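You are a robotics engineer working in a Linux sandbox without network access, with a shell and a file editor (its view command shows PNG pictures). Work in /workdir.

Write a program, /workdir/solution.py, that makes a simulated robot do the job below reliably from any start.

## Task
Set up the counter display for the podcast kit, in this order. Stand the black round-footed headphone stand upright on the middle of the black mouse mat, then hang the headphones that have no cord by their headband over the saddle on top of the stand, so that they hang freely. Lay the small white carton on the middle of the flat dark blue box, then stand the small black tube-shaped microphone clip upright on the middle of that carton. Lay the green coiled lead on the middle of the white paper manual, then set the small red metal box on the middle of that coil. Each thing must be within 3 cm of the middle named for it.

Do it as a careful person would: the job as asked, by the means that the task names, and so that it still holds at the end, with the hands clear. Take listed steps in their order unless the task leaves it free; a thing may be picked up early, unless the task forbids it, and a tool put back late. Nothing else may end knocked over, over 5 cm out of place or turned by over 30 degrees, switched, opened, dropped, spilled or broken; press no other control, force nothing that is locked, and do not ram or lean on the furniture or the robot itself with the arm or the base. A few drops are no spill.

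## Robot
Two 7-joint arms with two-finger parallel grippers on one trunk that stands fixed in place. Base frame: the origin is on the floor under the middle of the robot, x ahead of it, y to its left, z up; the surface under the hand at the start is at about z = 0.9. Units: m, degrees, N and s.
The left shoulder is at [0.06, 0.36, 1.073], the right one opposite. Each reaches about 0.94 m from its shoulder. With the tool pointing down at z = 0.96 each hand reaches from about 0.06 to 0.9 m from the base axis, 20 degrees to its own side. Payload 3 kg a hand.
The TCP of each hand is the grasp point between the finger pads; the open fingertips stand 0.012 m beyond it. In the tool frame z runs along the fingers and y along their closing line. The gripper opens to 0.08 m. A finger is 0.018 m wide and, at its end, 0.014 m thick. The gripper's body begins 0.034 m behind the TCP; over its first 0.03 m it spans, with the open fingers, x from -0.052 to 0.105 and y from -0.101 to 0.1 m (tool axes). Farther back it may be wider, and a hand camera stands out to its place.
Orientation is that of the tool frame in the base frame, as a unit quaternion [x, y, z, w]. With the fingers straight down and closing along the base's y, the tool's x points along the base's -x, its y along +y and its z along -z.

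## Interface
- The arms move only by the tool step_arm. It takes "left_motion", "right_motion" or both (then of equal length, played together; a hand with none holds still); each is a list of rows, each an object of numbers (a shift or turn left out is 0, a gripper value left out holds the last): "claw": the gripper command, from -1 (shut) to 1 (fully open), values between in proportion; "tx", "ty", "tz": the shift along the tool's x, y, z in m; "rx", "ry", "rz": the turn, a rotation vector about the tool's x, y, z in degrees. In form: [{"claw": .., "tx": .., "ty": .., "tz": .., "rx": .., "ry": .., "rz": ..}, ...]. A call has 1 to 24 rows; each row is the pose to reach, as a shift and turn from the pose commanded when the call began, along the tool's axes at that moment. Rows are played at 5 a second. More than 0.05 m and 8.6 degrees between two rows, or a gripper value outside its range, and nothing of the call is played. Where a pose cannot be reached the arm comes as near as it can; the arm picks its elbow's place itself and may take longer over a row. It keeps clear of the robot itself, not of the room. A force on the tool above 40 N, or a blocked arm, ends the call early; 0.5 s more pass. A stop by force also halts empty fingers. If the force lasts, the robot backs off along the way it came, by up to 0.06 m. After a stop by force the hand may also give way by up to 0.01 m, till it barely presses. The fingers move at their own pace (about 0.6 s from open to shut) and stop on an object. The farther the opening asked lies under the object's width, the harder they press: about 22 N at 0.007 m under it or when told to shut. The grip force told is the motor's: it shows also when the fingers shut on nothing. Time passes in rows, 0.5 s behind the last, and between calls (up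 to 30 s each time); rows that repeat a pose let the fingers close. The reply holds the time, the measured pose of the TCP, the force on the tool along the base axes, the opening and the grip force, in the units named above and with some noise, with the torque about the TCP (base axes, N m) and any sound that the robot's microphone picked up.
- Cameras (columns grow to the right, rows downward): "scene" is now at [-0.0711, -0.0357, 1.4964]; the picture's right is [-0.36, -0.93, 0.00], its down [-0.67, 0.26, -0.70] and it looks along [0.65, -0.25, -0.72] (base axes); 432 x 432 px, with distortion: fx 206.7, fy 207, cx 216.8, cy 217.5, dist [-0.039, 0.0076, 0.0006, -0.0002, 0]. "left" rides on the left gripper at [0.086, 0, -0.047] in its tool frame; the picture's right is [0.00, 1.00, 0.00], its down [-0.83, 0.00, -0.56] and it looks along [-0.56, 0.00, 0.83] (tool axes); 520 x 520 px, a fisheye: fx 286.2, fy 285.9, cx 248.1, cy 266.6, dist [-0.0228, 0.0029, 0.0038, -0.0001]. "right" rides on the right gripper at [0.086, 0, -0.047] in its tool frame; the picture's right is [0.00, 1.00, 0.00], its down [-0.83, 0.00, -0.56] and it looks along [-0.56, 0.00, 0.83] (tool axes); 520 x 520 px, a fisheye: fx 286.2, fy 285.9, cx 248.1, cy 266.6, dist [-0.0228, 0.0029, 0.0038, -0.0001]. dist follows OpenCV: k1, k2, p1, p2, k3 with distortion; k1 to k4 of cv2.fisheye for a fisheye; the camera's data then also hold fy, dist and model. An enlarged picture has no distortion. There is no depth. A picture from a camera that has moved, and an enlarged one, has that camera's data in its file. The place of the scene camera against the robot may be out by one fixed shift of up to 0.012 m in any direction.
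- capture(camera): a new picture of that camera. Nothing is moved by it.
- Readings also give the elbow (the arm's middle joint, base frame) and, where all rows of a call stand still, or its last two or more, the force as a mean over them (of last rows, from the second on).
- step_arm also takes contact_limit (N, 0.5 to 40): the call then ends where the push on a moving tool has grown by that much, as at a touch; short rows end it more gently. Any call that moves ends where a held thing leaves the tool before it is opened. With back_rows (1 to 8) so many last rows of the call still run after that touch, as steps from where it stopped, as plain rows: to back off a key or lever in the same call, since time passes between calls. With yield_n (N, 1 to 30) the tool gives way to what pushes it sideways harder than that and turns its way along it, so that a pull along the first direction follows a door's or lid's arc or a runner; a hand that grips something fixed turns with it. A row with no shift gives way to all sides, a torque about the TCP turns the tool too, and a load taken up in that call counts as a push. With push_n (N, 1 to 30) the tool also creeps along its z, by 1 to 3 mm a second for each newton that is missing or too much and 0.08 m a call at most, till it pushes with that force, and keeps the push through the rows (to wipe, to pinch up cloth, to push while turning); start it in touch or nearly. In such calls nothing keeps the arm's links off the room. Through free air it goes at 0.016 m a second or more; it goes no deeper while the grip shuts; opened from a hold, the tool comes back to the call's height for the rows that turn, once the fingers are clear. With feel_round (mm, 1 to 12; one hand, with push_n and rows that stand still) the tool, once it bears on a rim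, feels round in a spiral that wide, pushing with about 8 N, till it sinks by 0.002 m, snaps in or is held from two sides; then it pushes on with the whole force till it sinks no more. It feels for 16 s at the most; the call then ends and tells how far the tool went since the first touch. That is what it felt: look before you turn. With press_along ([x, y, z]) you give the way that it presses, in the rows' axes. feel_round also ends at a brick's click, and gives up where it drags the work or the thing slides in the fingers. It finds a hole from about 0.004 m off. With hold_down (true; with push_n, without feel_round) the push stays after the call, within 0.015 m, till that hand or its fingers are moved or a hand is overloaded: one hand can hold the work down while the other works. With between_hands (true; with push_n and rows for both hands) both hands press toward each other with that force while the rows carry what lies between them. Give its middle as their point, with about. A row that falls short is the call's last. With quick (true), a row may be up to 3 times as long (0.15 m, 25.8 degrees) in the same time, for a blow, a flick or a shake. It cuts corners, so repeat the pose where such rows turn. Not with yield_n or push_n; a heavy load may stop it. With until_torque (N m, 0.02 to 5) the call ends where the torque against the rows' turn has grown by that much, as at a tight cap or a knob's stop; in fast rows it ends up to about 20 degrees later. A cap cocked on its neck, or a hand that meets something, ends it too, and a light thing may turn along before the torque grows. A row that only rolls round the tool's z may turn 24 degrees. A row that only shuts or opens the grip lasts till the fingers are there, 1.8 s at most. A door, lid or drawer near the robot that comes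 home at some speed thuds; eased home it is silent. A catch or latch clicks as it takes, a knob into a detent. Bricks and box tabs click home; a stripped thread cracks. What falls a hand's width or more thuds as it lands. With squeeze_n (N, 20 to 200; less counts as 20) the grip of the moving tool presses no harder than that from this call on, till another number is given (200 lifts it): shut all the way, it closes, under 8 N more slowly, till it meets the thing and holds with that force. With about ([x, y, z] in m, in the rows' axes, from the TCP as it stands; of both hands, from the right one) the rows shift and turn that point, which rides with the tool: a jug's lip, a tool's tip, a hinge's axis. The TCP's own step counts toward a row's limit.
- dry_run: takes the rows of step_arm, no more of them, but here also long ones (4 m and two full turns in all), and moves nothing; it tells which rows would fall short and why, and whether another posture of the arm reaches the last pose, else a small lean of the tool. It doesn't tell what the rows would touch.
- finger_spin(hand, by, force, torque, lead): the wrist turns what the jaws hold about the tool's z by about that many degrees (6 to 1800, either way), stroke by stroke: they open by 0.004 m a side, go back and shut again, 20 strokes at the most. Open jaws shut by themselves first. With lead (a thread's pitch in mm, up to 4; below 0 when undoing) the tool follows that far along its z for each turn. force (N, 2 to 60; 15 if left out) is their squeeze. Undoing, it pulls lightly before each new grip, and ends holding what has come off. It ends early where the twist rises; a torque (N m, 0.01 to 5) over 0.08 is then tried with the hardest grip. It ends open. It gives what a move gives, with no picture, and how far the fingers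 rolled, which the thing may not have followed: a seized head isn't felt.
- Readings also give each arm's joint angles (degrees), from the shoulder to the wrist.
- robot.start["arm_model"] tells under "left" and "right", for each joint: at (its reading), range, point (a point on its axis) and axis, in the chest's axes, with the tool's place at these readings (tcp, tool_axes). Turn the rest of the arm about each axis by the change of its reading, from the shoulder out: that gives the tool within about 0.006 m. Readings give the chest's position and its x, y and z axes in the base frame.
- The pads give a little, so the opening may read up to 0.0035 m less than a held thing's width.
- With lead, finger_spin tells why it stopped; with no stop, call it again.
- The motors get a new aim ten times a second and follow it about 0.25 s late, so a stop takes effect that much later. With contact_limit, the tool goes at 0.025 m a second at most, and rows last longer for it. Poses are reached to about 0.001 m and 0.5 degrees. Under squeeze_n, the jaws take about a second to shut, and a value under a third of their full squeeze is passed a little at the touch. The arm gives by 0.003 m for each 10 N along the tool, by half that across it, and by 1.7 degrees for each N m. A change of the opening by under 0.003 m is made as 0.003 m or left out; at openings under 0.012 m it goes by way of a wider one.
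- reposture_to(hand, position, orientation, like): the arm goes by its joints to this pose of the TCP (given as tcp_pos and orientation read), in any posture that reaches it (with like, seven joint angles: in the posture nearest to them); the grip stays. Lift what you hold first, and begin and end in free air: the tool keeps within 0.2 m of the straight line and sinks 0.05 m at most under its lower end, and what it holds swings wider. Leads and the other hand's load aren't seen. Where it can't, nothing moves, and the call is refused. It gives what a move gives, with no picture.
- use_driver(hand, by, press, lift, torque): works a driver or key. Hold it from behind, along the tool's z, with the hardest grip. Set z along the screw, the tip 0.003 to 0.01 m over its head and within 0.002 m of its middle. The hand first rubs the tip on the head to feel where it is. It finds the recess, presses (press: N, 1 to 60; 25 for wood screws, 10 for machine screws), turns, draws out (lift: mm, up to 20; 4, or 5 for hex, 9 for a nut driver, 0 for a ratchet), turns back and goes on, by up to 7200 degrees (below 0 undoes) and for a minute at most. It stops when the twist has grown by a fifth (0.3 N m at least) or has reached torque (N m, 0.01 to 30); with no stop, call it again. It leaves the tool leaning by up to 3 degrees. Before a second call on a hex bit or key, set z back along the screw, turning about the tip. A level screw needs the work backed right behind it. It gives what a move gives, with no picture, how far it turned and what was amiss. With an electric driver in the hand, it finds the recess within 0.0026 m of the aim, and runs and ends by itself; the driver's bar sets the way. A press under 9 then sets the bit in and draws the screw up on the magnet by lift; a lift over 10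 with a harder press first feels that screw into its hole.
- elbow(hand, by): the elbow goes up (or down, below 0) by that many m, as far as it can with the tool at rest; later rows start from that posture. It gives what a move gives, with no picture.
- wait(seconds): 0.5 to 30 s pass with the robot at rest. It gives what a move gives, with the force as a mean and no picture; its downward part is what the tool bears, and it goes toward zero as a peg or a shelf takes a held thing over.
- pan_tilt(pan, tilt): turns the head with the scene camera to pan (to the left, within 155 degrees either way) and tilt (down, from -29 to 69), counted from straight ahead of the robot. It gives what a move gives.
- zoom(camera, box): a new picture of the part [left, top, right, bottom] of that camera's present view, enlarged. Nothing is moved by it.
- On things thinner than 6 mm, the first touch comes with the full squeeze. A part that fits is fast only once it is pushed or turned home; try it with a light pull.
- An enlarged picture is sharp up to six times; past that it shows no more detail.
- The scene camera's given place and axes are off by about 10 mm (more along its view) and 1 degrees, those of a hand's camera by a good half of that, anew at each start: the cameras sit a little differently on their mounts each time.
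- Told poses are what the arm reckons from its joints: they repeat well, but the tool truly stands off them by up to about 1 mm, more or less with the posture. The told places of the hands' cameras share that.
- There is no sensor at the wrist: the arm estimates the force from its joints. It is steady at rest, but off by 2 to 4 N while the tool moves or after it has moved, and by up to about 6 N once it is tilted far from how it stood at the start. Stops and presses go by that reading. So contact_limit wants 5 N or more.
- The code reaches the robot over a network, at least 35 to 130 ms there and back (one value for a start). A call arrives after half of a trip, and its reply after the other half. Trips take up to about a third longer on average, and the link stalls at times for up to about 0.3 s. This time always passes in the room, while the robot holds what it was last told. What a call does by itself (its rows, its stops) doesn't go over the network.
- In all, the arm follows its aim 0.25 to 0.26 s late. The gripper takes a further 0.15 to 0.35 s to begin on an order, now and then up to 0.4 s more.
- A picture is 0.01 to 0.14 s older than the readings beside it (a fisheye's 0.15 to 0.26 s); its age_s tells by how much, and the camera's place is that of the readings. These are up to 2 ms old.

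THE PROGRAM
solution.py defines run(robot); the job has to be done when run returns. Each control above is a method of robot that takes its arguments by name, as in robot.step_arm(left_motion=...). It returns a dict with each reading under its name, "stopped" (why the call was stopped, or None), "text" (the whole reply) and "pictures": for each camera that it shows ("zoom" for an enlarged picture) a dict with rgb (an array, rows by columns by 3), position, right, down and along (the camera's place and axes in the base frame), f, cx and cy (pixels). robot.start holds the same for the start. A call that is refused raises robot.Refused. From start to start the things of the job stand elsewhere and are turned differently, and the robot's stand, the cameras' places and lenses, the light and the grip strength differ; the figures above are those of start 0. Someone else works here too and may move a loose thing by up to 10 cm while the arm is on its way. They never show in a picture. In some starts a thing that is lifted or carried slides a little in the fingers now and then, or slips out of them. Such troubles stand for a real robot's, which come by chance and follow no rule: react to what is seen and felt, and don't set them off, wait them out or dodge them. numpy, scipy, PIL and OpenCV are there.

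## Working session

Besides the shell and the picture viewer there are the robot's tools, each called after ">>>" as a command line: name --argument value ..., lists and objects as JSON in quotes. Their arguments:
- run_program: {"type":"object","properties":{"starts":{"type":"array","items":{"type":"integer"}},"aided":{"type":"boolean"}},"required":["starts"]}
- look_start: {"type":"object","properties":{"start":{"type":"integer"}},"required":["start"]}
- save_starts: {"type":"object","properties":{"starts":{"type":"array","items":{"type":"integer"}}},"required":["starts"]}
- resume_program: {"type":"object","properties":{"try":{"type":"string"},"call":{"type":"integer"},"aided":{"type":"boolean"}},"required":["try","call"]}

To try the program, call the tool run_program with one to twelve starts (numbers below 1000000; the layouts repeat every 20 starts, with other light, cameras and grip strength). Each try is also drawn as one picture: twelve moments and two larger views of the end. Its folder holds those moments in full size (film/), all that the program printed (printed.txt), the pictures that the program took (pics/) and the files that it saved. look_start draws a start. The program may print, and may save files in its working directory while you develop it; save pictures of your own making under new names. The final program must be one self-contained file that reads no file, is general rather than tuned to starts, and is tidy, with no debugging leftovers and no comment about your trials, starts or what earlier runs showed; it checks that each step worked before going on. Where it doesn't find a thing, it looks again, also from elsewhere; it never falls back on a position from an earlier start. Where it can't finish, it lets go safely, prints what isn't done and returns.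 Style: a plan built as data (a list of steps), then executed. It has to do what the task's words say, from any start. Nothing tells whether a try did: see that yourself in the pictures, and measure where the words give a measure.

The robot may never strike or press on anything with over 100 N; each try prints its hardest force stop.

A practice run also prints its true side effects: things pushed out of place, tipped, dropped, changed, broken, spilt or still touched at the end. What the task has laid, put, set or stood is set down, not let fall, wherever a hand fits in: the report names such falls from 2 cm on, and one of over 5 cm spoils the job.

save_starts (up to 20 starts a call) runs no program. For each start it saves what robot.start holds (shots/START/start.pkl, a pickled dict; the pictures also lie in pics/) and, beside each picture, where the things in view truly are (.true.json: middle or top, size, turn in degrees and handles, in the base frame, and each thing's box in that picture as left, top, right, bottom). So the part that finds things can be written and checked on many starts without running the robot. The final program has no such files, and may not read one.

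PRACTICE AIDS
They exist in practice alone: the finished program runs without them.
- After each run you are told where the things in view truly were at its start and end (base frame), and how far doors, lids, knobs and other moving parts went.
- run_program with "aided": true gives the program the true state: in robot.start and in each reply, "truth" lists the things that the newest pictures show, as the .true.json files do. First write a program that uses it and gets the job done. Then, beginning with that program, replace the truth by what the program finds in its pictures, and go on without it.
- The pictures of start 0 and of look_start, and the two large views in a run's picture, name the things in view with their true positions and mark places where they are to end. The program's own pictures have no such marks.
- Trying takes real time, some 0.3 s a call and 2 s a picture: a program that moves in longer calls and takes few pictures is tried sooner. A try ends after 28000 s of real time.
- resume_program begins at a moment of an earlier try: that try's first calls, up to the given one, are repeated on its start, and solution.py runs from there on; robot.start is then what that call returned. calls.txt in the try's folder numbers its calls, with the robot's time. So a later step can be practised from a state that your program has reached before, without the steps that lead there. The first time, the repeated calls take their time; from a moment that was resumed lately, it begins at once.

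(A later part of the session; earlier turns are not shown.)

```bash
cd /workdir/dev; cat parts/p5_planner.py
```

```text
# ------------------------------------------------------------------------------------------------
# Planning
# ------------------------------------------------------------------------------------------------

HOVER = 0.055  # from the grip back to where the hand takes its close look
ABOVE = 0.07  # from there up to where the arm arrives and leaves
CLEAR = 0.022  # the height from which a thing is lowered onto its place
FAR = 0.05  # gaps wider than this are all alike
RECLINE = 18  # degrees by which a thing that rolls over is carried leaning toward the wall
EASY = 3.0  # a transfer that costs more is weighed against one in two stages
GAIN = 2.0  # a thing is moved aside before its turn if taking it then would cost this much more
PARKS = {
    "left": [shift(0.38, y, 1.42) @ turn("z", -40) @ POINTING_DOWN for y in (0.32, 0.25, 0.18)],
    "right": [shift(0.38, -0.5, 1.42) @ turn("z", 40) @ POINTING_DOWN],
}


@dataclass(frozen=True)
class Step:
    """One thing onto the middle of another.

    height: of the thing's underside over its base's; turns: the turns against the base in which
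    it may rest; entry: the level offset, in the base's axes, from which it has to come in;
    crosswise: the cost of resting across the base; aside: how far from the very middle, either
    way along the base's y axis, it finds a level seat.
    """
    words: str
    thing: str
    base: str
    height: float
    turns: tuple = tuple(range(0, 360, 30))
    entry: tuple = (0, 0, 0)
    crosswise: float = 0.0
    aside: float = 0.0


@dataclass
class Goal:
    """Where a thing is to rest, and the level offset from which it has to come in."""
    pose: np.ndarray
    entry: np.ndarray = field(default_factory=lambda: np.zeros(3))
    cost: float = 0.0


@dataclass
class Hold:
    """A hand on a thing: the grip, the tool's pose and the arm's posture."""
    hand: str
    grip: Grip
    tool: np.ndarray
    posture: np.ndarray
    cost: float = 0.0


@dataclass
class Transfer:
    hold: Hold
    goal: Goal
    route: list
    cost: float


def crowding(gaps, comfortable=0.04):
    """A cost for narrow gaps; infinite for a touch."""
    return np.where(gaps < 0.003, np.inf, 4 * ramp(gaps, comfortable, 0) ** 2 + 2 * ramp(gaps, 0.009, 0.003))


def way_to(tools):
    """For tool poses at a grip: that pose, the one of the close look, and the one above it."""
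    hovering = backed(tools, HOVER)
    return np.stack([tools, hovering, raised(hovering, ABOVE)], -3)


def sampled(route, step=0.03, turn_step=15):
    """Poses along a route at short intervals, without its first one."""
    poses = []
    for start, end in zip(route, route[1:]):
        distance, angle = gap(start, end)
        count = int(np.ceil(max(distance / step, angle / turn_step, 1e-6)))
        poses += [between(start, end, (i + 1) / count) for i in range(count)]
    return np.array(poses)


def reclined(kind, poses, degrees):
    """Upright poses of a thing, leant about its axle to the side that is away from the counter's edge."""
    axle = shift(0, 0, kind.axle)
    return np.array([pose @ axle @ turn("x", -degrees * np.clip(4 * pose[0, 1], -1, 1)) @ inverse(axle)
                     for pose in poses])


class Surroundings:
    """All that one arm has to keep clear of."""

    def __init__(self, world, other_arm, ignored=()):
        self.other_arm = other_arm
        self.obstacles = [(solid, world.corner, trust) for solid, trust in ROOM] + [(TRUNK, np.eye(4), 1)]
        self.obstacles += [(thing.kind.solid, thing.pose, 1 if thing.kind.height > FLAT else 3)
                           for thing in world.others(None) if thing not in ignored]

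    def ball_gaps(self, centres):
        """The gap from each ball of an arm to the nearest obstacle."""
        radii = np.broadcast_to(ALL_RADII[:centres.shape[-2]], centres.shape[:-1]).ravel()
        points, gaps = centres.reshape(-1, 3), np.full(radii.shape, FAR)
        for solid, pose, trust in self.obstacles:
            distances = solid.distance(carry(inverse(pose), points), 0.06 + FAR)
            gaps = np.minimum(gaps, (distances - radii) * trust)
        near = length(points - self.other_arm.mean(0)) < 0.55
        between_arms = cdist(points[near], self.other_arm) - ALL_RADII
        gaps[near] = np.minimum(gaps[near], 0.6 * (between_arms.min(1) - radii[near]))
        return gaps.reshape(centres.shape[:-1])

    def arm_cost(self, arm, postures):
        """The crowding of an arm, without its hand, along sequences of postures."""
        gaps = self.ball_gaps(arm.balls(postures)[..., :len(ARM_RADII), :]).min(-2)
        costs = crowding(gaps, FAR)
        return 0.7 * costs.max(-1) + 0.15 * costs.sum(-1)

    def gaps(self, solid, poses):
        """The gap from a solid at each of these poses to the nearest obstacle."""
        flat = poses.reshape(-1, 4, 4)
        result, centres = np.full(len(flat), FAR), carry(flat, solid.centre[None])[:, 0]
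        for obstacle, pose, trust in self.obstacles:
            back = inverse(pose)
            near = obstacle.distance(carry(back, centres), 0) < solid.radius + FAR / trust
            if near.any():
                gaps = solid.gaps_to(obstacle, back @ flat[near], FAR / trust)
                result[near] = np.minimum(result[near], gaps * trust)
        return result.reshape(poses.shape[:-2])

    def loosening(self, thing):
        """A short level shift that takes a thing, as it is lifted, away from a tall one that it touches."""
        lifted = np.array([raised(thing.pose, height) for height in (0.03, 0.075)])
        if self.gaps(thing.kind.solid, lifted)[-1] > 0.006:
            return np.zeros(3)
        return max((0.015 * turn("z", yaw)[:3, 0] for yaw in range(0, 360, 30)),
                   key=lambda way: self.gaps(thing.kind.solid, moved(lifted, way)).sum())


class Planner:
    """Chooses hands, grips, postures and routes, by the world as it is known."""

    def __init__(self, world, figure):
        self.world, self.figure = world, figure
        self.random = np.random.default_rng(0)
        self.parks = dict(figure.postures)
        for hand in HANDS:
            park = self.posture_at(hand, PARKS[hand])
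            self.parks[hand] = figure.postures[hand] if park is None else park

    def surroundings(self, hand, *ignored):
        other = OTHER[hand]
        return Surroundings(self.world, self.figure.arms[other].balls(self.parks[other]), ignored)

    def posture_at(self, hand, targets):
        """The best posture at one of the targets, the earlier ones preferred; None if there is none."""
        arm, targets = self.figure.arms[hand], np.array(targets)
        postures = arm.postures_for(targets)
        gaps = self.surroundings(hand).ball_gaps(arm.balls(postures))
        costs = (arm.strain(postures, targets[:, None]) + crowding(gaps, FAR).sum(-1) * 0.4
                 + 0.2 * np.arange(len(targets))[:, None])
        return postures.reshape(-1, 7)[costs.argmin()] if np.isfinite(costs.min()) else None

    def transit(self, hand, end):
        """Postures by which the empty arm goes to the posture `end`; None if there is no way."""
        arm, start = self.figure.arms[hand], self.figure.postures[hand]
        other = OTHER[hand]
        around = Surroundings(self.world, self.figure.arms[other].balls(self.figure.postures[other]))
        allowed = np.minimum(around.ball_gaps(arm.balls(np.array([start, end]))).min(0) - 0.004, 0.012)
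        best, best_cost = None, np.inf
        for shares, count in (((), 1), ((0.5,), 40), ((0.1, 0.9), 60), ((0.25, 0.75), 150)):
            if best_cost < 1.5 + 0.5 * len(shares):
                break
            stops = [np.tile(start, (count, 1))]
            stops += [self.detours(arm, start + (end - start) * share, count) for share in shares]
            stops = np.stack(stops + [np.tile(end, (count, 1))], 1)
            legs = np.diff(stops, axis=1)
            along = np.linspace(0, 1, 24 // legs.shape[1] + 2)[:, None]
            postures = (stops[:, :-1, None] + legs[:, :, None] * along).reshape(count, -1, 7)
            gaps = around.ball_gaps(arm.balls(postures))
            ends = np.minimum(gaps[:, 0], gaps[:, -1])
            squeeze = ramp(gaps.min(1), FAR, 0) ** 2 - ramp(ends, FAR, 0) ** 2
            costs = (6 * squeeze.max(-1) + 0.5 * len(shares)
                     + 0.5 * (length(legs[..., :6]).sum(-1) - length((end - start)[:6])))
            costs[(gaps < allowed).any((1, 2))] = np.inf
            if costs.min() < best_cost:
                best, best_cost = list(stops[costs.argmin(), 1:]), costs.min()
        return best

    def detours(self, arm, posture, count):
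        """Postures near this one, with the hand higher, drawn in and the elbow swung at random."""
        tool = arm.pose(posture)
        inward = unit((arm.points[0] - tool[:3, 3]) * [1, 1, 0])
        offsets = (self.random.uniform(-0.03, 0.18, (count, 1)) * inward
                   + self.random.normal(0, 0.03, (count, 3)))
        offsets[:, 2] = self.random.uniform(0, max(1.42 - tool[2, 3], 0.1), count)
        seeds = posture + self.random.normal(0, 0.35, (count, 1)) * [1, 0, -1, 0, 0, 0, 0]
        postures = arm.toward(seeds, moved(np.tile(tool, (count, 1, 1)), offsets), 4, 0.01)
        return np.clip(postures, *(arm.limits + [0.1, -0.1]).T)

    @contextlib.contextmanager
    def imagining(self, poses):
        """Has things stand at these poses for the time being."""
        real = {thing: thing.pose for thing in poses}
        try:
            for thing, pose in poses.items():
                thing.pose = pose
            yield
        finally:
            for thing, pose in real.items():
                thing.pose = pose

    def goals(self, step, later=()):
        """The poses in which the step may end, the best first, with an eye to the later steps."""
        thing, base = self.world.things[step.thing], self.world.things[step.base]
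        around, entry = self.surroundings("left", thing, base), base.pose[:3, :3] @ step.entry
        goals = []
        for yaw, aside in itertools.product(step.turns, sorted({-step.aside, step.aside})):
            pose = base.pose @ shift(0, aside, step.height) @ turn("z", yaw)
            poses = np.array([raised(pose, 0.006), moved(raised(pose, CLEAR), entry)])
            cost = (min(crowding(around.gaps(thing.kind.solid, poses).min(), 0.025), 20)
                    + step.crosswise * np.sin(np.radians(yaw)) ** 2
                    + 12 * (length(entry) - unit(thing.pose[:3, 3] - pose[:3, 3]) @ entry)
                    + 20 * max(-entry[0], 0))
            with self.imagining({thing: pose}):
                goals.append(Goal(pose, entry, cost + self.hindrance(thing, later)))
        return sorted(goals, key=lambda goal: goal.cost)

    def hindrance(self, thing, later):
        """How much the thing, where it stands, is in the way of the later steps."""
        cost, stacked = 0.0, {}
        if later and later[0].base == thing.name:
            goal = self.goals(later[0])[0]
            cost, stacked, later = goal.cost, {self.world.things[later[0].thing]: goal.pose}, later[1:]
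        with self.imagining(stacked):
            for other in (self.world.things[step.thing] for step in later):
                if length((other.pose - thing.pose)[:2, 3]) < 0.28:
                    cost += self.grips(other, enough=1)[2].min(initial=6)
        return cost

    def grips(self, thing, enough=40, pressing=False):
        """Grips on the thing where it lies, the tool's ways to them, and their costs."""
        options, fallen = [], tilt(thing.pose) > 45
        for grip in thing.kind.grips:
            lean = 180 - tilt(thing.pose @ grip.tool)
            if lean < 53 and pressing == (grip.opening == 0) and (fallen or not grip.for_righting):
                options.append((grip.cost + (lean / 40) ** 2, grip))
        around, grips, ways, costs = self.surroundings("left", thing), [], [], []
        for cost, grip in sorted(options, key=lambda option: option[0]):
            if len(costs) >= enough and cost > sorted(costs)[enough - 1] + (enough > 1):
                break
            if fits(grip, thing.kind):
                way = way_to(thing.pose @ grip.tool)
                cost += crowding(around.gaps(hand_solid(grip.opening), way).min(), 0.03)
                if np.isfinite(cost):
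                    grips.append(grip), ways.append(way), costs.append(cost)
        return grips, np.array(ways), np.array(costs)

    def holds(self, thing, pressing=False):
        """The ways to take the thing where it lies, or to press on it, the best first."""
        grips, ways, costs = self.grips(thing, pressing=pressing)
        result = []
        for hand in HANDS if grips else ():
            arm = self.figure.arms[hand]
            postures = [arm.postures_for(ways[:, 0])]
            for i in (1, 2):
                postures.append(arm.toward(postures[-1], ways[:, i, None], 4))
            postures = np.stack(postures, 2)
            totals = costs[:, None] + arm.strain(postures, ways[:, None]).max(-1)
            reached = np.isfinite(totals)
            totals[reached] += self.surroundings(hand, thing).arm_cost(arm, postures[reached])
            result += [Hold(hand, grips[i], ways[i, 0], postures[i, j, 0], totals[i, j])
                       for i, j in np.argwhere(np.isfinite(totals))
                       if totals[i, j] < totals[i].min() + 1.5]
        return sorted(result, key=lambda hold: hold.cost)

    def transfer(self, thing, base, goals, holds=None):
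        """The best way to bring the thing to one of the goals on its base; None if there is none."""
        holds = self.holds(thing) if holds is None else holds
        best = None
        for cost, hold, goal in self.pairings(thing, base, holds, goals)[:10]:
            route, extra = self.route(thing, hold, goal, best.cost - cost - 0.3 if best else 12)
            if route:
                best = Transfer(hold, goal, route, cost + extra)
        return best

    def staging(self, step, then=None):
        """The best transfer to a free spot from which the step can be done, now or with things
        standing as they will `then`. Its cost is that of all stages."""
        thing, base = self.world.things[step.thing], self.world.things[step.base]
        kind, holds, goals = thing.kind, self.holds(thing), []
        seats = [turn("z", heading(thing.pose) + yaw) @ rest for rest in kind.rests
                 for yaw in kind.yaws(rest, 90)[:2 if rest is UPRIGHT else 4]
                 if rest is kind.steady or min(tilt(rest), tilt(thing.pose)) > 45]
        for spot in self.spots(thing, base, holds, then or {}) if holds else ():
            for pose in shift(*spot) @ seats:
                spins = range(0, 360, max(kind.symmetry, 30 if tilt(pose) < 45 else 180))
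                alike = [Goal(pose @ turn("z", spin)) for spin in spins]
                if self.pairings(thing, None, holds, alike):
                    with self.imagining({**(then or {}), thing: pose}):
                        second = self.transfer(thing, base, self.goals(step)) or self.righting(thing)
                    goals += [replace(goal, cost=second.cost) for goal in alike if second]
            if len({goal.cost for goal in goals if goal.cost < 1.5}) >= 2:
                break
        return self.transfer(thing, None, goals, holds) if goals else None

    def righting(self, thing):
        """The best transfer that stands a fallen thing upright where it lies; None if there is none."""
        if tilt(thing.pose) < 45 or thing.kind.axle:
            return None
        spot = shift(*thing.middle()[:2], COUNTER_TOP)
        return self.transfer(thing, None, [Goal(spot @ turn("z", yaw), cost=2 * EASY)
                                           for yaw in range(0, 360, 30)])

    def spots(self, thing, base, holds, then, count=5):
        """Free spots on the counter that lie well between the thing and its base."""
        xs, ys = (np.arange(low, high, 0.025) for low, high in self.world.bounds(0.11))
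        spots = np.stack(np.meshgrid(xs, ys, [COUNTER_TOP]), -1).reshape(-1, 3)
        costs = length(spots - thing.pose[:3, 3]) + length(spots - base.pose[:3, 3]) / 2
        needed = length(carry(thing.kind.steady, thing.kind.solid.corners)[:, :2]).max()
        for other in self.world.others(thing):
            for pose in (other.pose, then.get(other, other.pose)):
                room = cdist(spots[:, :2], carry(pose, other.kind.solid.skin)[:, :2]).min(1)
                room[other.kind.solid.distance(carry(inverse(pose), spots)) < 0.02] = 0
                costs += np.where(room < needed + 0.015, np.inf,
                                  ramp(room, needed + 0.04 + 0.8 * other.kind.height, needed))
        shoulders = {hand: arm.points[0, :2] for hand, arm in self.figure.arms.items()}
        stretch = {hand: 3 * ramp(length(spots[:, :2] - shoulder), 0.68, 0.85)
                   + ramp(length(spots[:, :2] - shoulder), 0.4, 0.25) for hand, shoulder in shoulders.items()}
        nearer = min(HANDS, key=lambda hand: length(base.pose[:2, 3] - shoulders[hand]))
        costs += stretch[holds[0].hand] + stretch[nearer]
        for _ in range(count):
            if np.isfinite(costs.min()):
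                spot = spots[costs.argmin()]
                costs[length(spots - spot) < 0.08] = np.inf
                yield spot

    def early_move(self, steps):
        """A later step's thing that the steps before it would hem in, and a transfer that frees it."""
        then = {}
        for i, step in enumerate(steps):
            thing = self.world.things[step.thing]
            with self.imagining(then):
                holds = self.holds(thing) if i else []
                goal = self.goals(step, steps[i + 1:])[0]
            cost_then = holds[0].cost if holds else np.inf
            if i and cost_then > GAIN:
                holds = self.holds(thing)
                transfer = self.staging(step, then) if holds and holds[0].cost < cost_then - GAIN else None
                if transfer:
                    return thing, transfer
            then[thing] = goal.pose
        return None

    def removal(self, thing, base):
        """The best transfer that takes a thing, lying as it does, to a free spot elsewhere."""
        holds = self.holds(thing)
        goals = [Goal(shift(*spot) @ turn("z", yaw) @ thing.kind.grounded(thing.pose), cost=rank)
                 for rank, spot in enumerate(self.spots(thing, base, holds, {}) if holds else ())
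                 for yaw in range(0, 360, 45) if length(spot[:2] - thing.middle()[:2]) > 0.05]
        return self.transfer(thing, None, goals, holds)

    def slide(self, thing):
        """The best way to drag a thing, by its top, to where it can be taken; None if there is none."""
        around, holds, goals = self.surroundings("left", thing), self.holds(thing, pressing=True), []
        for distance, yaw in itertools.product((0.03, 0.06, 0.09), range(0, 360, 30)) if holds else ():
            path = sampled([thing.pose] * 2 + [moved(thing.pose, distance * turn("z", yaw)[:3, 0])], 0.01)
            gaps = around.gaps(thing.kind.solid, raised(path, 0.001))
            if gaps.min() > min(gaps[0] - 0.001, 0.005) and path[-1, 0, 3] > self.world.front + 0.1:
                with self.imagining({thing: path[-1]}):
                    holds_there = self.holds(thing)
                goals += [Goal(path[-1], cost=hold.cost + 15 * distance) for hold in holds_there[:1]]
        return next((Transfer(hold, goal, [], cost)
                     for cost, hold, goal in self.pairings(thing, None, holds, goals)), None)

    def pairings(self, thing, base, holds, goals):
        """Pairs of holds and goals that an arm can join, each with its cost first, the best first."""
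        by_hand = [[hold for hold in holds if hold.hand == hand] for hand in HANDS]
        return sorted((option for holds in by_hand if holds and goals
                       for option in self.arm_pairings(thing, base, holds, goals)),
                      key=lambda option: option[0])

    def arm_pairings(self, thing, base, holds, goals):
        hand = holds[0].hand
        arm, around = self.figure.arms[hand], self.surroundings(hand, thing, base)
        starts = np.array([hold.tool for hold in holds])[:, None]
        places = np.array([goal.pose for goal in goals]) @ (inverse(thing.pose) @ starts)
        wrists = places[..., :3, 3] - 0.207 * places[..., :3, 2]
        stretch = length(wrists - arm.points[0])
        costs = (np.array([hold.cost for hold in holds])[:, None] + [goal.cost for goal in goals]
                 + 0.8 * gap(starts, places)[1] / 180)
        guesses = np.where((stretch < 0.81) & (places[..., 2, 2] < 0.1),
                           costs + 1.5 * ramp(stretch, 0.74, 0.81), np.inf)
        order = np.argsort(guesses, axis=None)[:min(np.isfinite(guesses).sum(), 500)]
        which, where = np.unravel_index(order, costs.shape)
        if not len(order):
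            return []
        starts, places, costs = starts[which, 0], places[which, where], costs[which, where]
        postures = np.array([holds[i].posture for i in which])
        for share in np.linspace(0, 1, 9)[1:]:
            postures = arm.toward(postures, between(starts, places, share), 1 if share < 1 else 3, 1e-3)
        ways = way_to(places)
        postures = arm.toward(np.repeat(postures[:, None], 3, 1), ways, 3)
        costs = costs + arm.strain(postures, ways).max(-1)
        reached = np.flatnonzero(np.isfinite(costs))
        costs[reached] += around.arm_cost(arm, postures[reached])
        result = []
        for k in np.argsort(costs)[:min(np.isfinite(costs).sum(), 120)]:
            if len(result) >= 10 and costs[k] > sorted(option[0] for option in result)[9]:
                break
            hold = holds[which[k]]
            solid = hand_solid(hold.grip.opening)
            cost = costs[k] + crowding(around.gaps(solid, ways[k]).min(), 0.03)
            meets_base = base and solid.gaps_to(
                base.kind.solid, inverse(base.pose) @ raised(ways[k], 0.008), 0.01).min() < 0
            if np.isfinite(cost) and not meets_base:
                result.append((cost, hold, goals[where[k]]))
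        return result

    def hazard(self, thing, path):
        """A cost for carrying a thing needlessly near the counter's edge or over other things."""
        cost = 20 * max(min(self.world.front + 0.15, path[0, 0], path[-1, 0]) - path[:, 0].min(), 0)
        for other in self.world.others(thing):
            below = carry(inverse(other.pose), path) * [1, 1, 0]
            over = other.kind.solid.distance(below, 0) < 0.025
            if not over[-1]:
                cost += 4 * length(np.diff(path[:, :2], axis=0)) @ over[1:]
        return cost

    def route(self, thing, hold, goal, bound):
        """The lowest clear route of the tool from the hold to the goal's entry, and its cost,
        if there is one that costs less than the bound."""
        arm, around = self.figure.arms[hold.hand], self.surroundings(hold.hand, thing)
        in_hand = inverse(hold.tool) @ thing.pose
        over = raised(goal.pose, CLEAR) @ inverse(in_hand)
        entry = moved(over, goal.entry)
        way = (entry - hold.tool)[:3, 3] * [1, 1, 0]
        sideways = unit(np.cross(way, [0, 0, 1]))
        rolls = thing.kind.axle and max(tilt(thing.pose), tilt(goal.pose)) < 10
        options = sorted((7 * height + 4 * abs(side) + extra, height, side, share, recline)
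                         for height in (0.03, 0.05, 0.075, 0.1, 0.13, 0.17, 0.21, 0.27)
                         for side in (0, -0.07, 0.07, -0.14, 0.14, -0.21, 0.21)
                         for share in ((0.5, 0.25) if side == 0 else (0.5,))
                         for recline, extra in (((RECLINE, 0), (0, 1.5)) if rolls else ((0, 0),)))

        def narrowness(tools):
            cost = crowding(around.gaps(thing.kind.solid, tools @ in_hand).min(), 0.03)
            if np.isfinite(cost):
                cost += 0.5 * crowding(around.gaps(hand_solid(hold.grip.width), tools).min())
            return cost

        best, least, loosened = None, narrowness(entry[None]), moved(hold.tool, around.loosening(thing))
        for cost, height, side, share, recline in options:
            if cost + least > bound - (0.2 if best else 0):
                break
            lifted = raised(loosened, height)
            end = raised(entry, max(lifted[2, 3] - entry[2, 3], 0))
            middle = moved(between(lifted, end, share), side * sideways)
            middle[2, 3] = lifted[2, 3] if share == 0.5 else end[2, 3]
            start, stops = [], [lifted, middle, end, entry]
            if recline:
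                upright = np.array([raised(hold.tool, 0.005), lifted, middle]) @ in_hand
                *start, stops[0], stops[1] = reclined(thing.kind, upright, recline) @ inverse(in_hand)
            tools = sampled(stops[:1] + stops)
            cost += self.hazard(thing, thing.kind.middle(tools @ in_hand))
            if cost + narrowness(tools[2::4]) > bound:
                continue
            cost += narrowness(tools)
            if cost < bound:
                postures = [hold.posture]
                for tool in tools:
                    postures.append(arm.toward(postures[-1], tool, 2))
                postures = np.array(postures[1:])
                cost += 0.5 * (arm.strain(postures, tools).max() + around.arm_cost(arm, postures))
            if cost < bound:
                best, bound = start + stops, cost
        return best, bound


def fits(grip, kind):
    """Whether the open hand comes down to this grip without touching the thing."""
    if grip.fits is None:
        tools = np.array([backed(grip.tool, distance) for distance in (0, 0.012, 0.025)])
        grip.fits = hand_solid(grip.opening).gaps_to(kind.solid, tools, 0.01).min() > 0.0025
    return grip.fits


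def shun(grip, kind):
    """Makes a grip that has failed, and those much like it, dearer."""
    for other in kind.grips:
        distance, angle = gap(other.tool, grip.tool)
        if distance < 0.003 and angle < 20:
            other.cost += 0.7
```

```bash
cd /workdir/dev; cat parts/p2_kit.py
```

```text
# ------------------------------------------------------------------------------------------------
# The things and the room
# ------------------------------------------------------------------------------------------------

COUNTER_TOP = 0.9
COUNTER_DEPTH = 0.65
WORK_LENGTH = 1.85  # of the counter, from its right end
WALL_TOP = 1.315
FLAT = 0.01  # things lower than this are hardly in the way
FULL_OPENING = 0.08
POINTING_DOWN = turn("y", 180)
UPRIGHT = np.eye(4)
UP = np.array([0, 0, 1.0])


@dataclass
class Grip:
    """A way to hold a thing: the tool in the thing's frame, and the jaws' width and opening.
    Jaws that stay shut do not pinch the thing, but press on it. A grip for righting serves only
    to take a thing that has fallen over: one that rests as it should would swing down in it."""
    tool: np.ndarray
    width: float
    opening: float
    cost: float
    for_righting: bool = False
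    fits: bool = None


def pinches(point, closing, width, opening, cost=0.0, cants=(0,)):
    """The grips at a point that close along a line (or canted against it), from all sides of it."""
    across = unit(np.array(closing, float))
    along = unit(np.cross(across, np.cross(across, [0, 0, 1] if abs(across[2]) < 0.9 else [0, 1, 0])))
    tool = shift(*point)
    tool[:3, :3] = np.c_[np.cross(across, along), across, along]
    return [Grip(tool @ turn("z", flip) @ turn("y", lean) @ turn("x", cant), width, opening,
                 cost + abs(cant) / 6)
            for flip in (0, 180) for lean in range(0, 360, 15) for cant in cants]


def presses(height):
    """The grips by which shut jaws come down on the middle of a flat top."""
    return [grip for yaw in range(0, 180, 45)
            for grip in pinches((0, 0, height + 0.018), turn("z", yaw)[:3, 0], 0, 0)]


def leeway(give):
    """How far a fit may move a thing along and about the base axes, if it may tilt by `give`."""
    return np.array([0.02, 0.02, 0.0005 + 0.0015 * give, give, give, 15])


class Kind:
    """What is known beforehand of a thing.

    looks: its parts by colour, the chief colour first; symmetry: the turn about its upright axis
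    that leaves it unchanged; twins: the turns that leave it looking much the same; fallen: the
    other ways in which it can rest; unseen: its parts of no telling colour; roughness: how loosely
    the model follows its outline; bevel: how far inside the model's its outline lies; give: how
    far it may lie off level, in degrees; axle: for a thing that would roll over if it were set
    down upright, the height of the line along its x axis about which it does so; printed: it is a
    box with a plain top, whose four sides each bear a dark picture that is blue at its upper end.
    """

    def __init__(self, looks, symmetry, grips=(), twins=(), fallen=(), unseen=(), roughness=1.0,
                 bevel=0.0005, give=0.3, axle=None, printed=False):
        self.looks = {colour: Solid(parts) for colour, parts in looks.items()}
        self.colour = next(iter(looks))
        self.solid = Solid(sum(looks.values(), []) + list(unseen))
        self.symmetry, self.grips, self.roughness, self.bevel = symmetry, list(grips), roughness, bevel
        self.twins, self.axle, self.printed = twins, axle, printed
        self.height = self.solid.corners[:, 2].max()
        self.spread = leeway(give)
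        self.rests = [UPRIGHT] + [self.grounded(rest) for rest in fallen]
        self.steady = self.rests[-1] if axle else UPRIGHT
        self.search_cell = float(np.clip(self.solid.radius / 15, 0.004, 0.007))
        self.search_reach = int((self.solid.radius + 0.02) / self.search_cell)
        self.templates = {}

    def grounded(self, rest):
        return moved(rest, -np.r_[self.middle(rest)[:2], self.bottom(rest)])

    def bottom(self, pose):
        return carry(pose, self.solid.corners)[:, 2].min()

    def middle(self, pose):
        return carry(pose, self.solid.centre[None])[..., 0, :]

    def leanings(self, pose):
        """Poses in which the thing may lean on something, where it looks much as at this one."""
        pivot = shift(*self.middle(pose))
        poses = [pose] + [pivot @ turn(axis, degrees) @ inverse(pivot) @ pose
                          for axis in "xy" for degrees in (-15, 15)]
        if self.axle:
            pivot = shift(0, 0, self.axle)
            rolled = [pose @ pivot @ turn("x", degrees) @ inverse(pivot) for degrees in range(20, 360, 20)]
            poses += [pose for pose in rolled if tilt(pose) < 110]
        return [raised(pose, max(COUNTER_TOP - self.bottom(pose), 0)) for pose in poses]

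    def yaws(self, rest, step):
        return np.arange(0, self.symmetry if rest is UPRIGHT else 360, step)

    def slices(self, rest):
        """Level cuts through the thing's chief colour, as heights with templates to search by."""
        if id(rest) not in self.templates:
            look, cell = self.looks[self.colour], self.search_cell
            top = carry(rest, look.corners)[:, 2].max()
            count = int(np.ceil(top / 0.04))
            steps = np.arange(-self.search_reach, self.search_reach + 1) * cell
            cuts = []
            for low in np.arange(count) * top / count:
                heights = np.arange(low + 0.001, low + top / count, 0.004)
                grid = np.stack(np.meshgrid(steps, steps, heights, indexing="ij"), -1)
                solid = look.distance(carry(inverse(rest), grid.reshape(-1, 3)), 0.005) < 0.002
                solid = solid.reshape(grid.shape[:3])
                if solid.any():
                    inside = solid.any(2).astype(np.float32)
                    away = cv2.distanceTransform(np.uint8(1 - inside), cv2.DIST_L2, 3) * cell
                    ring = ((away > 0.004) & (away < 0.02)).astype(np.float32)
                    cuts.append((np.average(heights, weights=solid.sum((0, 1))), np.sqrt(inside.sum()),
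                                 inside / inside.sum() - ring / ring.sum()))
            total = 2 * sum(weight for _, weight, _ in cuts)
            self.templates[id(rest)] = [(height, cut * weight / total) for height, weight, cut in cuts]
        return self.templates[id(rest)]


def stand_kind():
    parts = [drum(0.124, 0.009, (0, 0, 0.0045)), drum(0.01, 0.206, (0, 0.056, 0.111)),
             span((-0.013, -0.023, 0.2135), (0.013, 0.063, 0.221))]
    grips = pinches((0, 0.004, 0.217), (1, 0, 0), 0.026, 0.06)
    return Kind({"dark": parts}, 360, grips, bevel=0.0003)


def headphones_kind():
    underside = np.array([(0.014, 0.199), (0.042, 0.1865), (0.063, 0.1655), (0.072, 0.142)])
    dark, silver = [block((0.031, 0.0365, 0.009), (0, 0, 0.2035))], []
    for side in (-1, 1):
        for start, end in zip(underside, underside[1:]):
            way = unit(end - start)
            x, z = (start + end) / 2 + 0.0045 * np.array([-way[1], way[0]])
            slope = np.degrees(np.arctan2(-way[1], way[0]))
            dark.append(block((length(end - start) + 0.003, 0.0365, 0.009), (side * x, 0, z),
                              "y", side * slope))
        dark += [drum(0.095, 0.022, (side * 0.047, 0, 0.048), "x"),
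                 block((0.007, 0.024, 0.04), (side * 0.08, 0, 0.092))]
        silver += [drum(0.092, 0.016, (side * 0.066, 0, 0.048), "x"),
                   drum(0.062, 0.011, (side * 0.0795, 0, 0.048), "x"),
                   block((0.011, 0.04, 0.04), (side * 0.083, 0, 0.13))]
    grips = pinches((0, 0, 0.205), (0, 1, 0), 0.036, 0.065)
    grips += [replace(grip, tool=backed(grip.tool, 0.02)) for side in (-1, 1)
              for grip in pinches((side * 0.0605, 0, 0.048), (1, 0, 0), 0.049, 0.07, 1.0)]
    return Kind({"dark": dark}, 180, grips, fallen=[turn("x", 100.5)], unseen=silver, roughness=1.3,
                bevel=0.001, axle=0.048)


def clip_kind():
    parts = [drum(0.0225, 0.03, (0, 0, 0.015)), drum(0.0365, 0.04, (0, 0, 0.05))]
    grips = [grip for yaw in range(0, 180, 30)
             for grip in pinches((0, 0, 0.053), turn("z", yaw)[:3, 0], 0.037, 0.065)]
    grips += [Grip(backed(grip.tool, 0.007), 0.037, 0.052, cost)
              for yaw, cost in ((0, 0.7), (-12, 1.5), (12, 1.5))
              for grip in pinches((0, 0, 0.053), turn("z", yaw)[:3, 0], 0.037, 0.052)]
    grips += [replace(grip, tool=backed(grip.tool, 0.005))
              for grip in pinches((0, 0, 0.012), (1, 0, 0), 0.023, 0.045, 2.5)]
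    return Kind({"dark": parts}, 1, grips, fallen=[turn("x", 90)])


def coil_kind():
    radii = np.array([0.054, 0.0625])
    angles = np.radians(np.arange(0, 361, 20) + 10)
    ring = np.c_[np.cos(angles), np.sin(angles)] * radii
    green, grips = [], []
    for start, end in zip(ring, ring[1:]):
        way = end - start
        green.append(block((length(way) + 0.002, 0.013, 0.024), (*(start + end) / 2, 0.015),
                           "z", np.degrees(np.arctan2(way[1], way[0]))))
    for degrees, opening, outward, cost in ((90, 0.034, 0, 0), (-90, 0.034, 0, 0.3),
                                            (25, 0.028, 0.0015, 1.2), (155, 0.028, 0.0015, 1.2)):
        spot = turn("z", degrees)[:2, 0]
        across = unit(spot / radii)
        grips += pinches((*(spot * radii + outward * across), 0.022), (*across, 0), 0.018, opening, cost,
                         (0, -10, 10))
    dark, silver = [], []
    for side in (-1, 1):
        dark += [block((0.021, 0.0125, 0.03), (side * 0.049, 0, 0.015)),
                 drum(0.021, 0.033, (side * 0.0105, -0.0065, 0.015), "y")]
        silver.append(drum(0.017, 0.015, (side * 0.0105, 0.0175, 0.015), "y"))
    return Kind({"green": green, "dark": dark, "white": silver}, 360, grips, twins=range(30, 360, 30),
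                roughness=1.5, bevel=0.001)


def box_kind(colour, size, grips=(), bevel=0.0015, **more):
    return Kind({colour: [block(size, (0, 0, size[2] / 2))]}, 180, grips, bevel=bevel, **more)


def red_box_kind():
    grips = [grip for x, z, cost in ((0, 0.018, 0), (0, 0.025, 0.6), (-0.018, 0.021, 1), (0.018, 0.021, 1))
             for grip in pinches((x, 0, z), (0, 1, 0), 0.052, 0.072, cost, (0, -10, 10))]
    return box_kind("red", (0.08, 0.052, 0.024), grips + presses(0.024))


def carton_kind():
    grips = [grip for y, cost in ((0, 0), (-0.015, 0.8), (0.015, 0.8))
             for grip in pinches((0, y, 0.047), (1, 0, 0), 0.07, FULL_OPENING, cost, (0, -8, 8))]
    for y in (-0.062, 0.062):
        by_end = pinches((0, y, 0.044), (1, 0, 0), 0.07, FULL_OPENING, 2.5)
        by_end += [grip for x in (-0.019, 0.019) for grip in pinches((x, y, 0.03), (0, 0, 1), 0.06, 0.076)]
        grips += [replace(grip, for_righting=True) for grip in by_end]
    return box_kind("white", (0.07, 0.16, 0.06), grips + presses(0.06), fallen=[turn("x", 90)], printed=True)


KINDS = {
    "blue box": box_kind("blue", (0.14, 0.2, 0.05)),
    "red box": red_box_kind(),
    "coil": coil_kind(),
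    "manual": box_kind("white", (0.21, 0.15, 0.008), bevel=0.001, give=3),
    "carton": carton_kind(),
    "mixer": box_kind("slate", (0.22, 0.22, 0.034), unseen=[block((0.19, 0.19, 0.02), (0, 0, 0.044))],
                      roughness=2),
    "headphones": headphones_kind(),
    "mat": box_kind("dark", (0.197, 0.165, 0.003), bevel=0.001),
    "stand": stand_kind(),
    "clip": clip_kind(),
}
OPEN_PADS = Kind({"dark": [span((-0.011, side * 0.0405, -0.0045), (0.007, side * 0.05, 0.011))
                           for side in (-1, 1)]}, 180, roughness=0.4, bevel=0)


@dataclass(eq=False)
class Thing:
    """A thing as it is known. seat: a pose that gives the height and the way in which it rests;
    lost: it is not at its pose any more, and has not been seen elsewhere; fell: it slipped, and
    has not been set down since; alarms: how often it was doubted at this place; misses: how often
    it was searched for in vain; voids: points at which the fingers have shut on nothing instead."""
    name: str
    kind: Kind
    pose: np.ndarray = None
    seat: np.ndarray = None
    held_by: str = None
    lost: bool = True
    fell: bool = False
    alarms: int = 0
    misses: int = 0
    voids: tuple = ()

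    def middle(self):
        return self.kind.middle(self.pose)

    def seated(self):
        """Its seat, slid and turned to where the thing is."""
        pose = turn("z", heading(self.pose @ inverse(self.seat))) @ self.seat
        return moved(pose, (self.middle() - self.kind.middle(pose)) * [1, 1, 0])


# The counter, its back wall with what is fixed to it, the remote control and the corded headphones
# at its two ends, the flight case and the microphone boom, as they stand from the counter's front
# right corner; each with how far its place can be trusted.
ROOM = [(Solid(parts, spacing=0.5), trust) for trust, parts in (
    (8.0, [span((0, 0, 0.5), (COUNTER_DEPTH, 2.6, COUNTER_TOP))]),
    (1.5, [span((COUNTER_DEPTH, 0, 0.5), (0.9, 2.6, WALL_TOP))]),
    (1.0, [span((0.62, 0.08, 1.21), (0.7, 0.61, WALL_TOP)), span((0.56, 0.03, 1.16), (0.7, 0.17, 1.42))]),
    (1.0, [span((0.35, 0.03, COUNTER_TOP), (0.53, 0.12, 0.93))]),
    (1.0, [span((0.38, 1.88, COUNTER_TOP), (0.62, 2.12, 1.11))]),
    (0.8, [block((0.28, 0.17, 0.27), (-0.173, 0.176, 1.08), "z", 12)]),
    (1.0, [rod((-0.122, 1.572, 1.15), (-0.122, 1.572, 1.24), 0.035),
           rod((-0.122, 1.59, 1.22), (-0.122, 1.852, 1.45), 0.035),
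           rod((-0.122, 1.852, 1.45), (-0.122, 2.21, 1.28), 0.035)]))]


class World:
    """The things, and the room about the counter, placed by the counter's front right corner."""

    def __init__(self, front, right):
        self.front, self.right, self.back = front, right, front + COUNTER_DEPTH
        self.things = {name: Thing(name, kind) for name, kind in KINDS.items()}
        self.corner = shift(front, right, 0)

    def others(self, thing):
        return [other for other in self.things.values() if other is not thing and not other.lost]

    def bounds(self, margin=0.0):
        """The ranges of x and y on the counter in which things of the job are looked for."""
        return np.array([[self.front, self.back], [self.right, self.right + WORK_LENGTH]]) + [margin, -margin]

    def floors(self, thing, bounds):
        """The tops on which the thing may rest within these ranges of x and y: heights and ranges."""
        floors = [(COUNTER_TOP, bounds)]
        for other in self.others(thing):
            corners = carry(other.pose, other.kind.solid.corners)
            shared = np.c_[np.maximum(corners.min(0)[:2], bounds[:, 0]),
                           np.minimum(corners.max(0)[:2], bounds[:, 1])]
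            bears = (FLAT < other.kind.height < 0.065
                     and other.kind.solid.radius > 0.8 * thing.kind.solid.half[0])
            if bears and not other.held_by and (np.diff(shared) > 0.01).all():
                deck = carry(other.pose, other.kind.looks[other.kind.colour].corners)[:, 2].max()
                floors.append((corners[:, 2].max(), shared))
                if floors[-1][0] > deck + 0.01:
                    floors.append((deck, shared))
        return floors

    def bedded(self, thing, pose):
        """The pose, lifted onto any flat thing that lies under its middle."""
        middle, lift = thing.kind.middle(pose), 0
        for other in self.others(thing):
            if other.kind.height < FLAT:
                top = middle[2] + 1 - other.kind.solid.depth(other.pose, middle + UP, -UP[None])[0]
                lift = max(lift, top - thing.kind.bottom(pose))
        return raised(pose, lift)

    def has_room(self, thing, pose):
        """Whether the thing could be at this pose: not sunk in the counter or in another thing, nor
        where the fingers have found nothing."""
        if thing.voids and thing.kind.solid.distance(carry(inverse(pose), thing.voids)).min() < 0.002:
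            return False
        return thing.kind.bottom(pose) > COUNTER_TOP - 0.006 and all(
            thing.kind.solid.gaps_to(other.kind.solid, inverse(other.pose) @ pose[None], 0.001)[0] > -0.012
            for other in self.others(thing))

    def ends_on_counter(self, origin, rays):
        """Which rays end on the counter or on its back wall."""
        with np.errstate(divide="ignore", invalid="ignore"):
            top = origin + rays * ((COUNTER_TOP - origin[2]) / rays[:, 2])[:, None]
            wall = origin + rays * ((self.back - origin[0]) / rays[:, 0])[:, None]
        on_top = ((rays[:, 2] < 0) & (top[:, 0] > self.front + 0.012) & (top[:, 0] < self.back)
                  & (top[:, 1] > self.right + 0.012))
        on_wall = ((rays[:, 0] > 0) & (wall[:, 2] > COUNTER_TOP) & (wall[:, 2] < WALL_TOP - 0.1)
                   & (wall[:, 1] > self.right + 0.012))
        return on_top | on_wall
```

```bash
cd /workdir; grep "CHOOSE\|PRINT\|LOCATE\|lowered\|held\|REVIEWED\|DROP" runs/049_start103/log.txt | cut -c1-220 | sed -n 20,70p; cat dev/replay.py; cat dev/t_105.py
```

```text
[166.2 #84] CHOOSE carton -> counter left cost 0.3/2.2 lean 21 h 5 13.0s
[198.8 #95]   held carton q 0.76 n 49 moved 0 mm 0 at [ 0.426 -0.264  0.952] y115 t0 ERR 0 -1 1 a1 (tilt 1)
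[202.7 #97]   lowered True dz 0.9
[209.8 #103] REVIEWED 1 2 inf inf inf inf 0.8s
[209.8 #103] CHOOSE carton -> blue box right cost 0.1/5.6 lean 0 h 3 8.8s
[235.6 #113]   held carton q 0.90 n 55 moved 0 mm 0 at [ 0.751 -0.128  1.002] y78 t0 ERR -1 -1 1 a0 (tilt 1)
[239.7 #117]   lowered True dz 0.6
[246.1 #123] REVIEWED 1 2 2 inf inf inf 0.7s
[246.1 #123] CHOOSE clip -> carton right cost 0.1/5.8 lean 15 h 3 8.4s
[273.3 #133] PRACTICE DROP clip
[279.4 #137] PRINT stand the microphone clip on the carton: clip slipped in the fingers
[282.3 #141]   LOCATE clip  q 0.95 v 3 at [ 0.724 -0.002  0.917] y89 t88 ERR 1 -2 0 a0 (tilt 87) 0.6s
[282.3 #141] REVIEWED 1 1 3 inf inf inf 1.5s
[282.3 #141] PRINT stand the microphone clip on the carton: no way to move the clip
[282.3 #144] REVIEWED 1 1 3 inf inf inf 0.8s
[282.3 #144] PRINT stand the microphone clip on the carton: no way to move the clip
[282.3 #147] REVIEWED 1 2 3 inf inf inf 0.7s
[282.3 #147] PRINT stand the microphone clip on the carton: no way to move the clip
[282.3 #150] REVIEWED 1 1 3 inf inf inf 0.8s
[282.3 #150] PRINT stand the microphone clip on the carton: no way to move the clip
[282.3 #153] REVIEWED 1 1 3 inf inf inf 0.7s
[282.3 #153] PRINT stand the microphone clip on the carton: no way to move the clip
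[282.3 #156] REVIEWED 1 2 3 inf inf inf 0.9s
[282.3 #156] PRINT stand the microphone clip on the carton: no way to move the clip
[282.3 #159] REVIEWED 1 1 3 inf inf inf 0.6s
[282.3 #159] PRINT stand the microphone clip on the carton: no way to move the clip
[282.3 #162] REVIEWED 1 2 3 inf inf inf 0.7s
[282.3 #162] PRINT stand the microphone clip on the carton: no way to move the clip
[282.3 #165] REVIEWED 1 2 3 inf inf inf 0.8s
[282.3 #165] PRINT stand the microphone clip on the carton: no way to move the clip
[282.3 #168] REVIEWED 1 2 3 inf inf inf 0.5s
[282.3 #168] PRINT stand the microphone clip on the carton: no way to move the clip
[282.3 #171] REVIEWED 1 2 3 inf inf inf 0.8s
[282.3 #171] PRINT stand the microphone clip on the carton: no way to move the clip
[282.3 #174] REVIEWED 1 1 3 inf inf inf 0.7s
[282.3 #174] CHOOSE coil -> manual right cost 0.3/0.5 lean 0 h 3 0.8s
[383.9 #183] PRACTICE DROP coil
[390.0 #187] PRINT lay the coiled lead on the manual: coil slipped in the fingers
[392.8 #191]   LOCATE coil  q 0.91 v 3 at [ 0.665 -0.512  0.915] y20 t0 ERR -1 0 0 a-15 (tilt 0) 4.1s
[392.8 #191] REVIEWED 1 1 3 inf inf inf 4.9s
[392.8 #191] CHOOSE coil -> manual right cost 0.3/0.6 lean 0 h 3 1.1s
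[409.5 #198] PRINT lay the coiled lead on the manual: the fingers met something on their way to the coil
[411.5 #202] REVIEWED 1 1 2 inf inf inf 0.6s
[411.5 #202] CHOOSE coil -> manual right cost 0.0/0.6 lean 0 h 3 0.8s
[424.9 #211] step_arm r rows 21 [ 0.535 -0.464  0.956] w 0.0 g 29.4 F [-1.2, 2.5, -0.4] stopped in row 13 (right hand): the held thing left the tool; the commanded pose is now the measured one
[428.7 #213] PRINT lay the coiled lead on the manual: coil slipped in the fingers
[431.1 #217]   LOCATE coil  q 0.93 v 3 at [ 0.563 -0.518  0.915] y1 t0 ERR -1 0 0 a0 (tilt 0) 4.1s
[431.1 #217] REVIEWED 1 2 3 inf inf inf 4.9s
[431.1 #217] CHOOSE coil -> manual right cost 0.0/0.5 lean 0 h 3 0.9s
[447.2 #226] step_arm r rows 15 [ 0.535 -0.459  0.956] w 0.0 g 29.9 F [1.0, 3.6, -2.4] stopped in row 5 (right hand): the held thing left the tool; the commanded pose is now the measured one
[450.9 #228] PRINT lay the coiled lead on the manual: coil slipped in the fingers
from common import *
S=build.module('p8')
from sol import *
class FakeRobot:
    class Refused(Exception): pass
    def __init__(s,start): s.start=start
def rec(run): return pickle.load(open('/workdir/runs/%s/rec.pkl'%run,'rb'))
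def restore(R,i,w=None):
    f=R['frames'][i]
    w=w or Worker(FakeRobot(R['start'])); F=w.figure
    F.tools.update(f['tools']); F.postures.update(f['postures']); F.widths.update(f['widths'])
    for c,m in f['mounts'].items(): w.eyes.mounts[c][:]=m
    if f['corner']:
        if w.world is None:
            w.world=w.eyes.world=World(*f['corner']); w.eyes.vision=Vision(w.world); w.planner=Planner(w.world,F)
        for n,(p,s,h,l) in f['things'].items():
            t=w.world.things[n]; t.pose,t.seat,t.held_by,t.lost=p,s,h,l
    return w,w.eyes.view_of(f['picture'],f['camera'])
def views_of(R,ids):
    w=None; vs=[]
    for i in ids: w,v=restore(R,i,w); vs.append(v)
    return w,vs
def terr(R,i,t,pose):
    e=R['frames'][i]['truth'].get(NAMES.get(t.name))
    s='%s y%d t%d'%(np.round(t.kind.middle(pose),3),heading(pose),tilt(pose))
    return s+(' ERR %s yaw %s tilt %s'%(np.round((t.kind.middle(pose)-e['centre'])*1000),e['yaw'],e['tilt']) if e else '')
from replay import *
R=rec('046_start105'); n=len(R['frames'])
w,vs=views_of(R,[n-3,n-2,n-1]); t=w.world.things['headphones']; P=w.planner
ims=[]
for v in vs:
    c=v.project(t.middle()[None])[0]; im=gam(v.picture['rgb']); r=70 if v.camera!='scene' else 55
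    x,y=np.clip(c.astype(int),r,im.shape[0]-r); ims.append(cv2.resize(im[y-r:y+r,x-r:x+r],(400,400),interpolation=cv2.INTER_CUBIC))
save(grid(ims,3),'a')
print(terr(R,n-1,t,t.pose))
g=P.grips(t); print('grips',len(g[0]),g[2][:5]); H=P.holds(t); print('holds',len(H),[(h.hand,round(h.cost,1)) for h in H[:3]])
print('gap',P.surroundings('left',t).gaps(t.kind.solid,np.array([raised(t.pose,h) for h in (0,.01,.03,.05,.075,.1,.13)])))
for o in w.world.others(t):
    d=t.kind.solid.gaps_to(o.kind.solid,(inverse(o.pose)@np.array([raised(t.pose,h) for h in (0,.01,.03,.05,.075,.1,.13)])),.1)
    if d.min()<0.03: print(o.name,d)
print(P.surroundings('left',t).loosening(t))
t0=time.process_time(); T=w.choose(PLAN[1:2]); print(T[1] and T[1].name,T[2].cost,time.process_time()-t0,[r[:3,3] for r in [T[2].hold.tool]+T[2].route])
```

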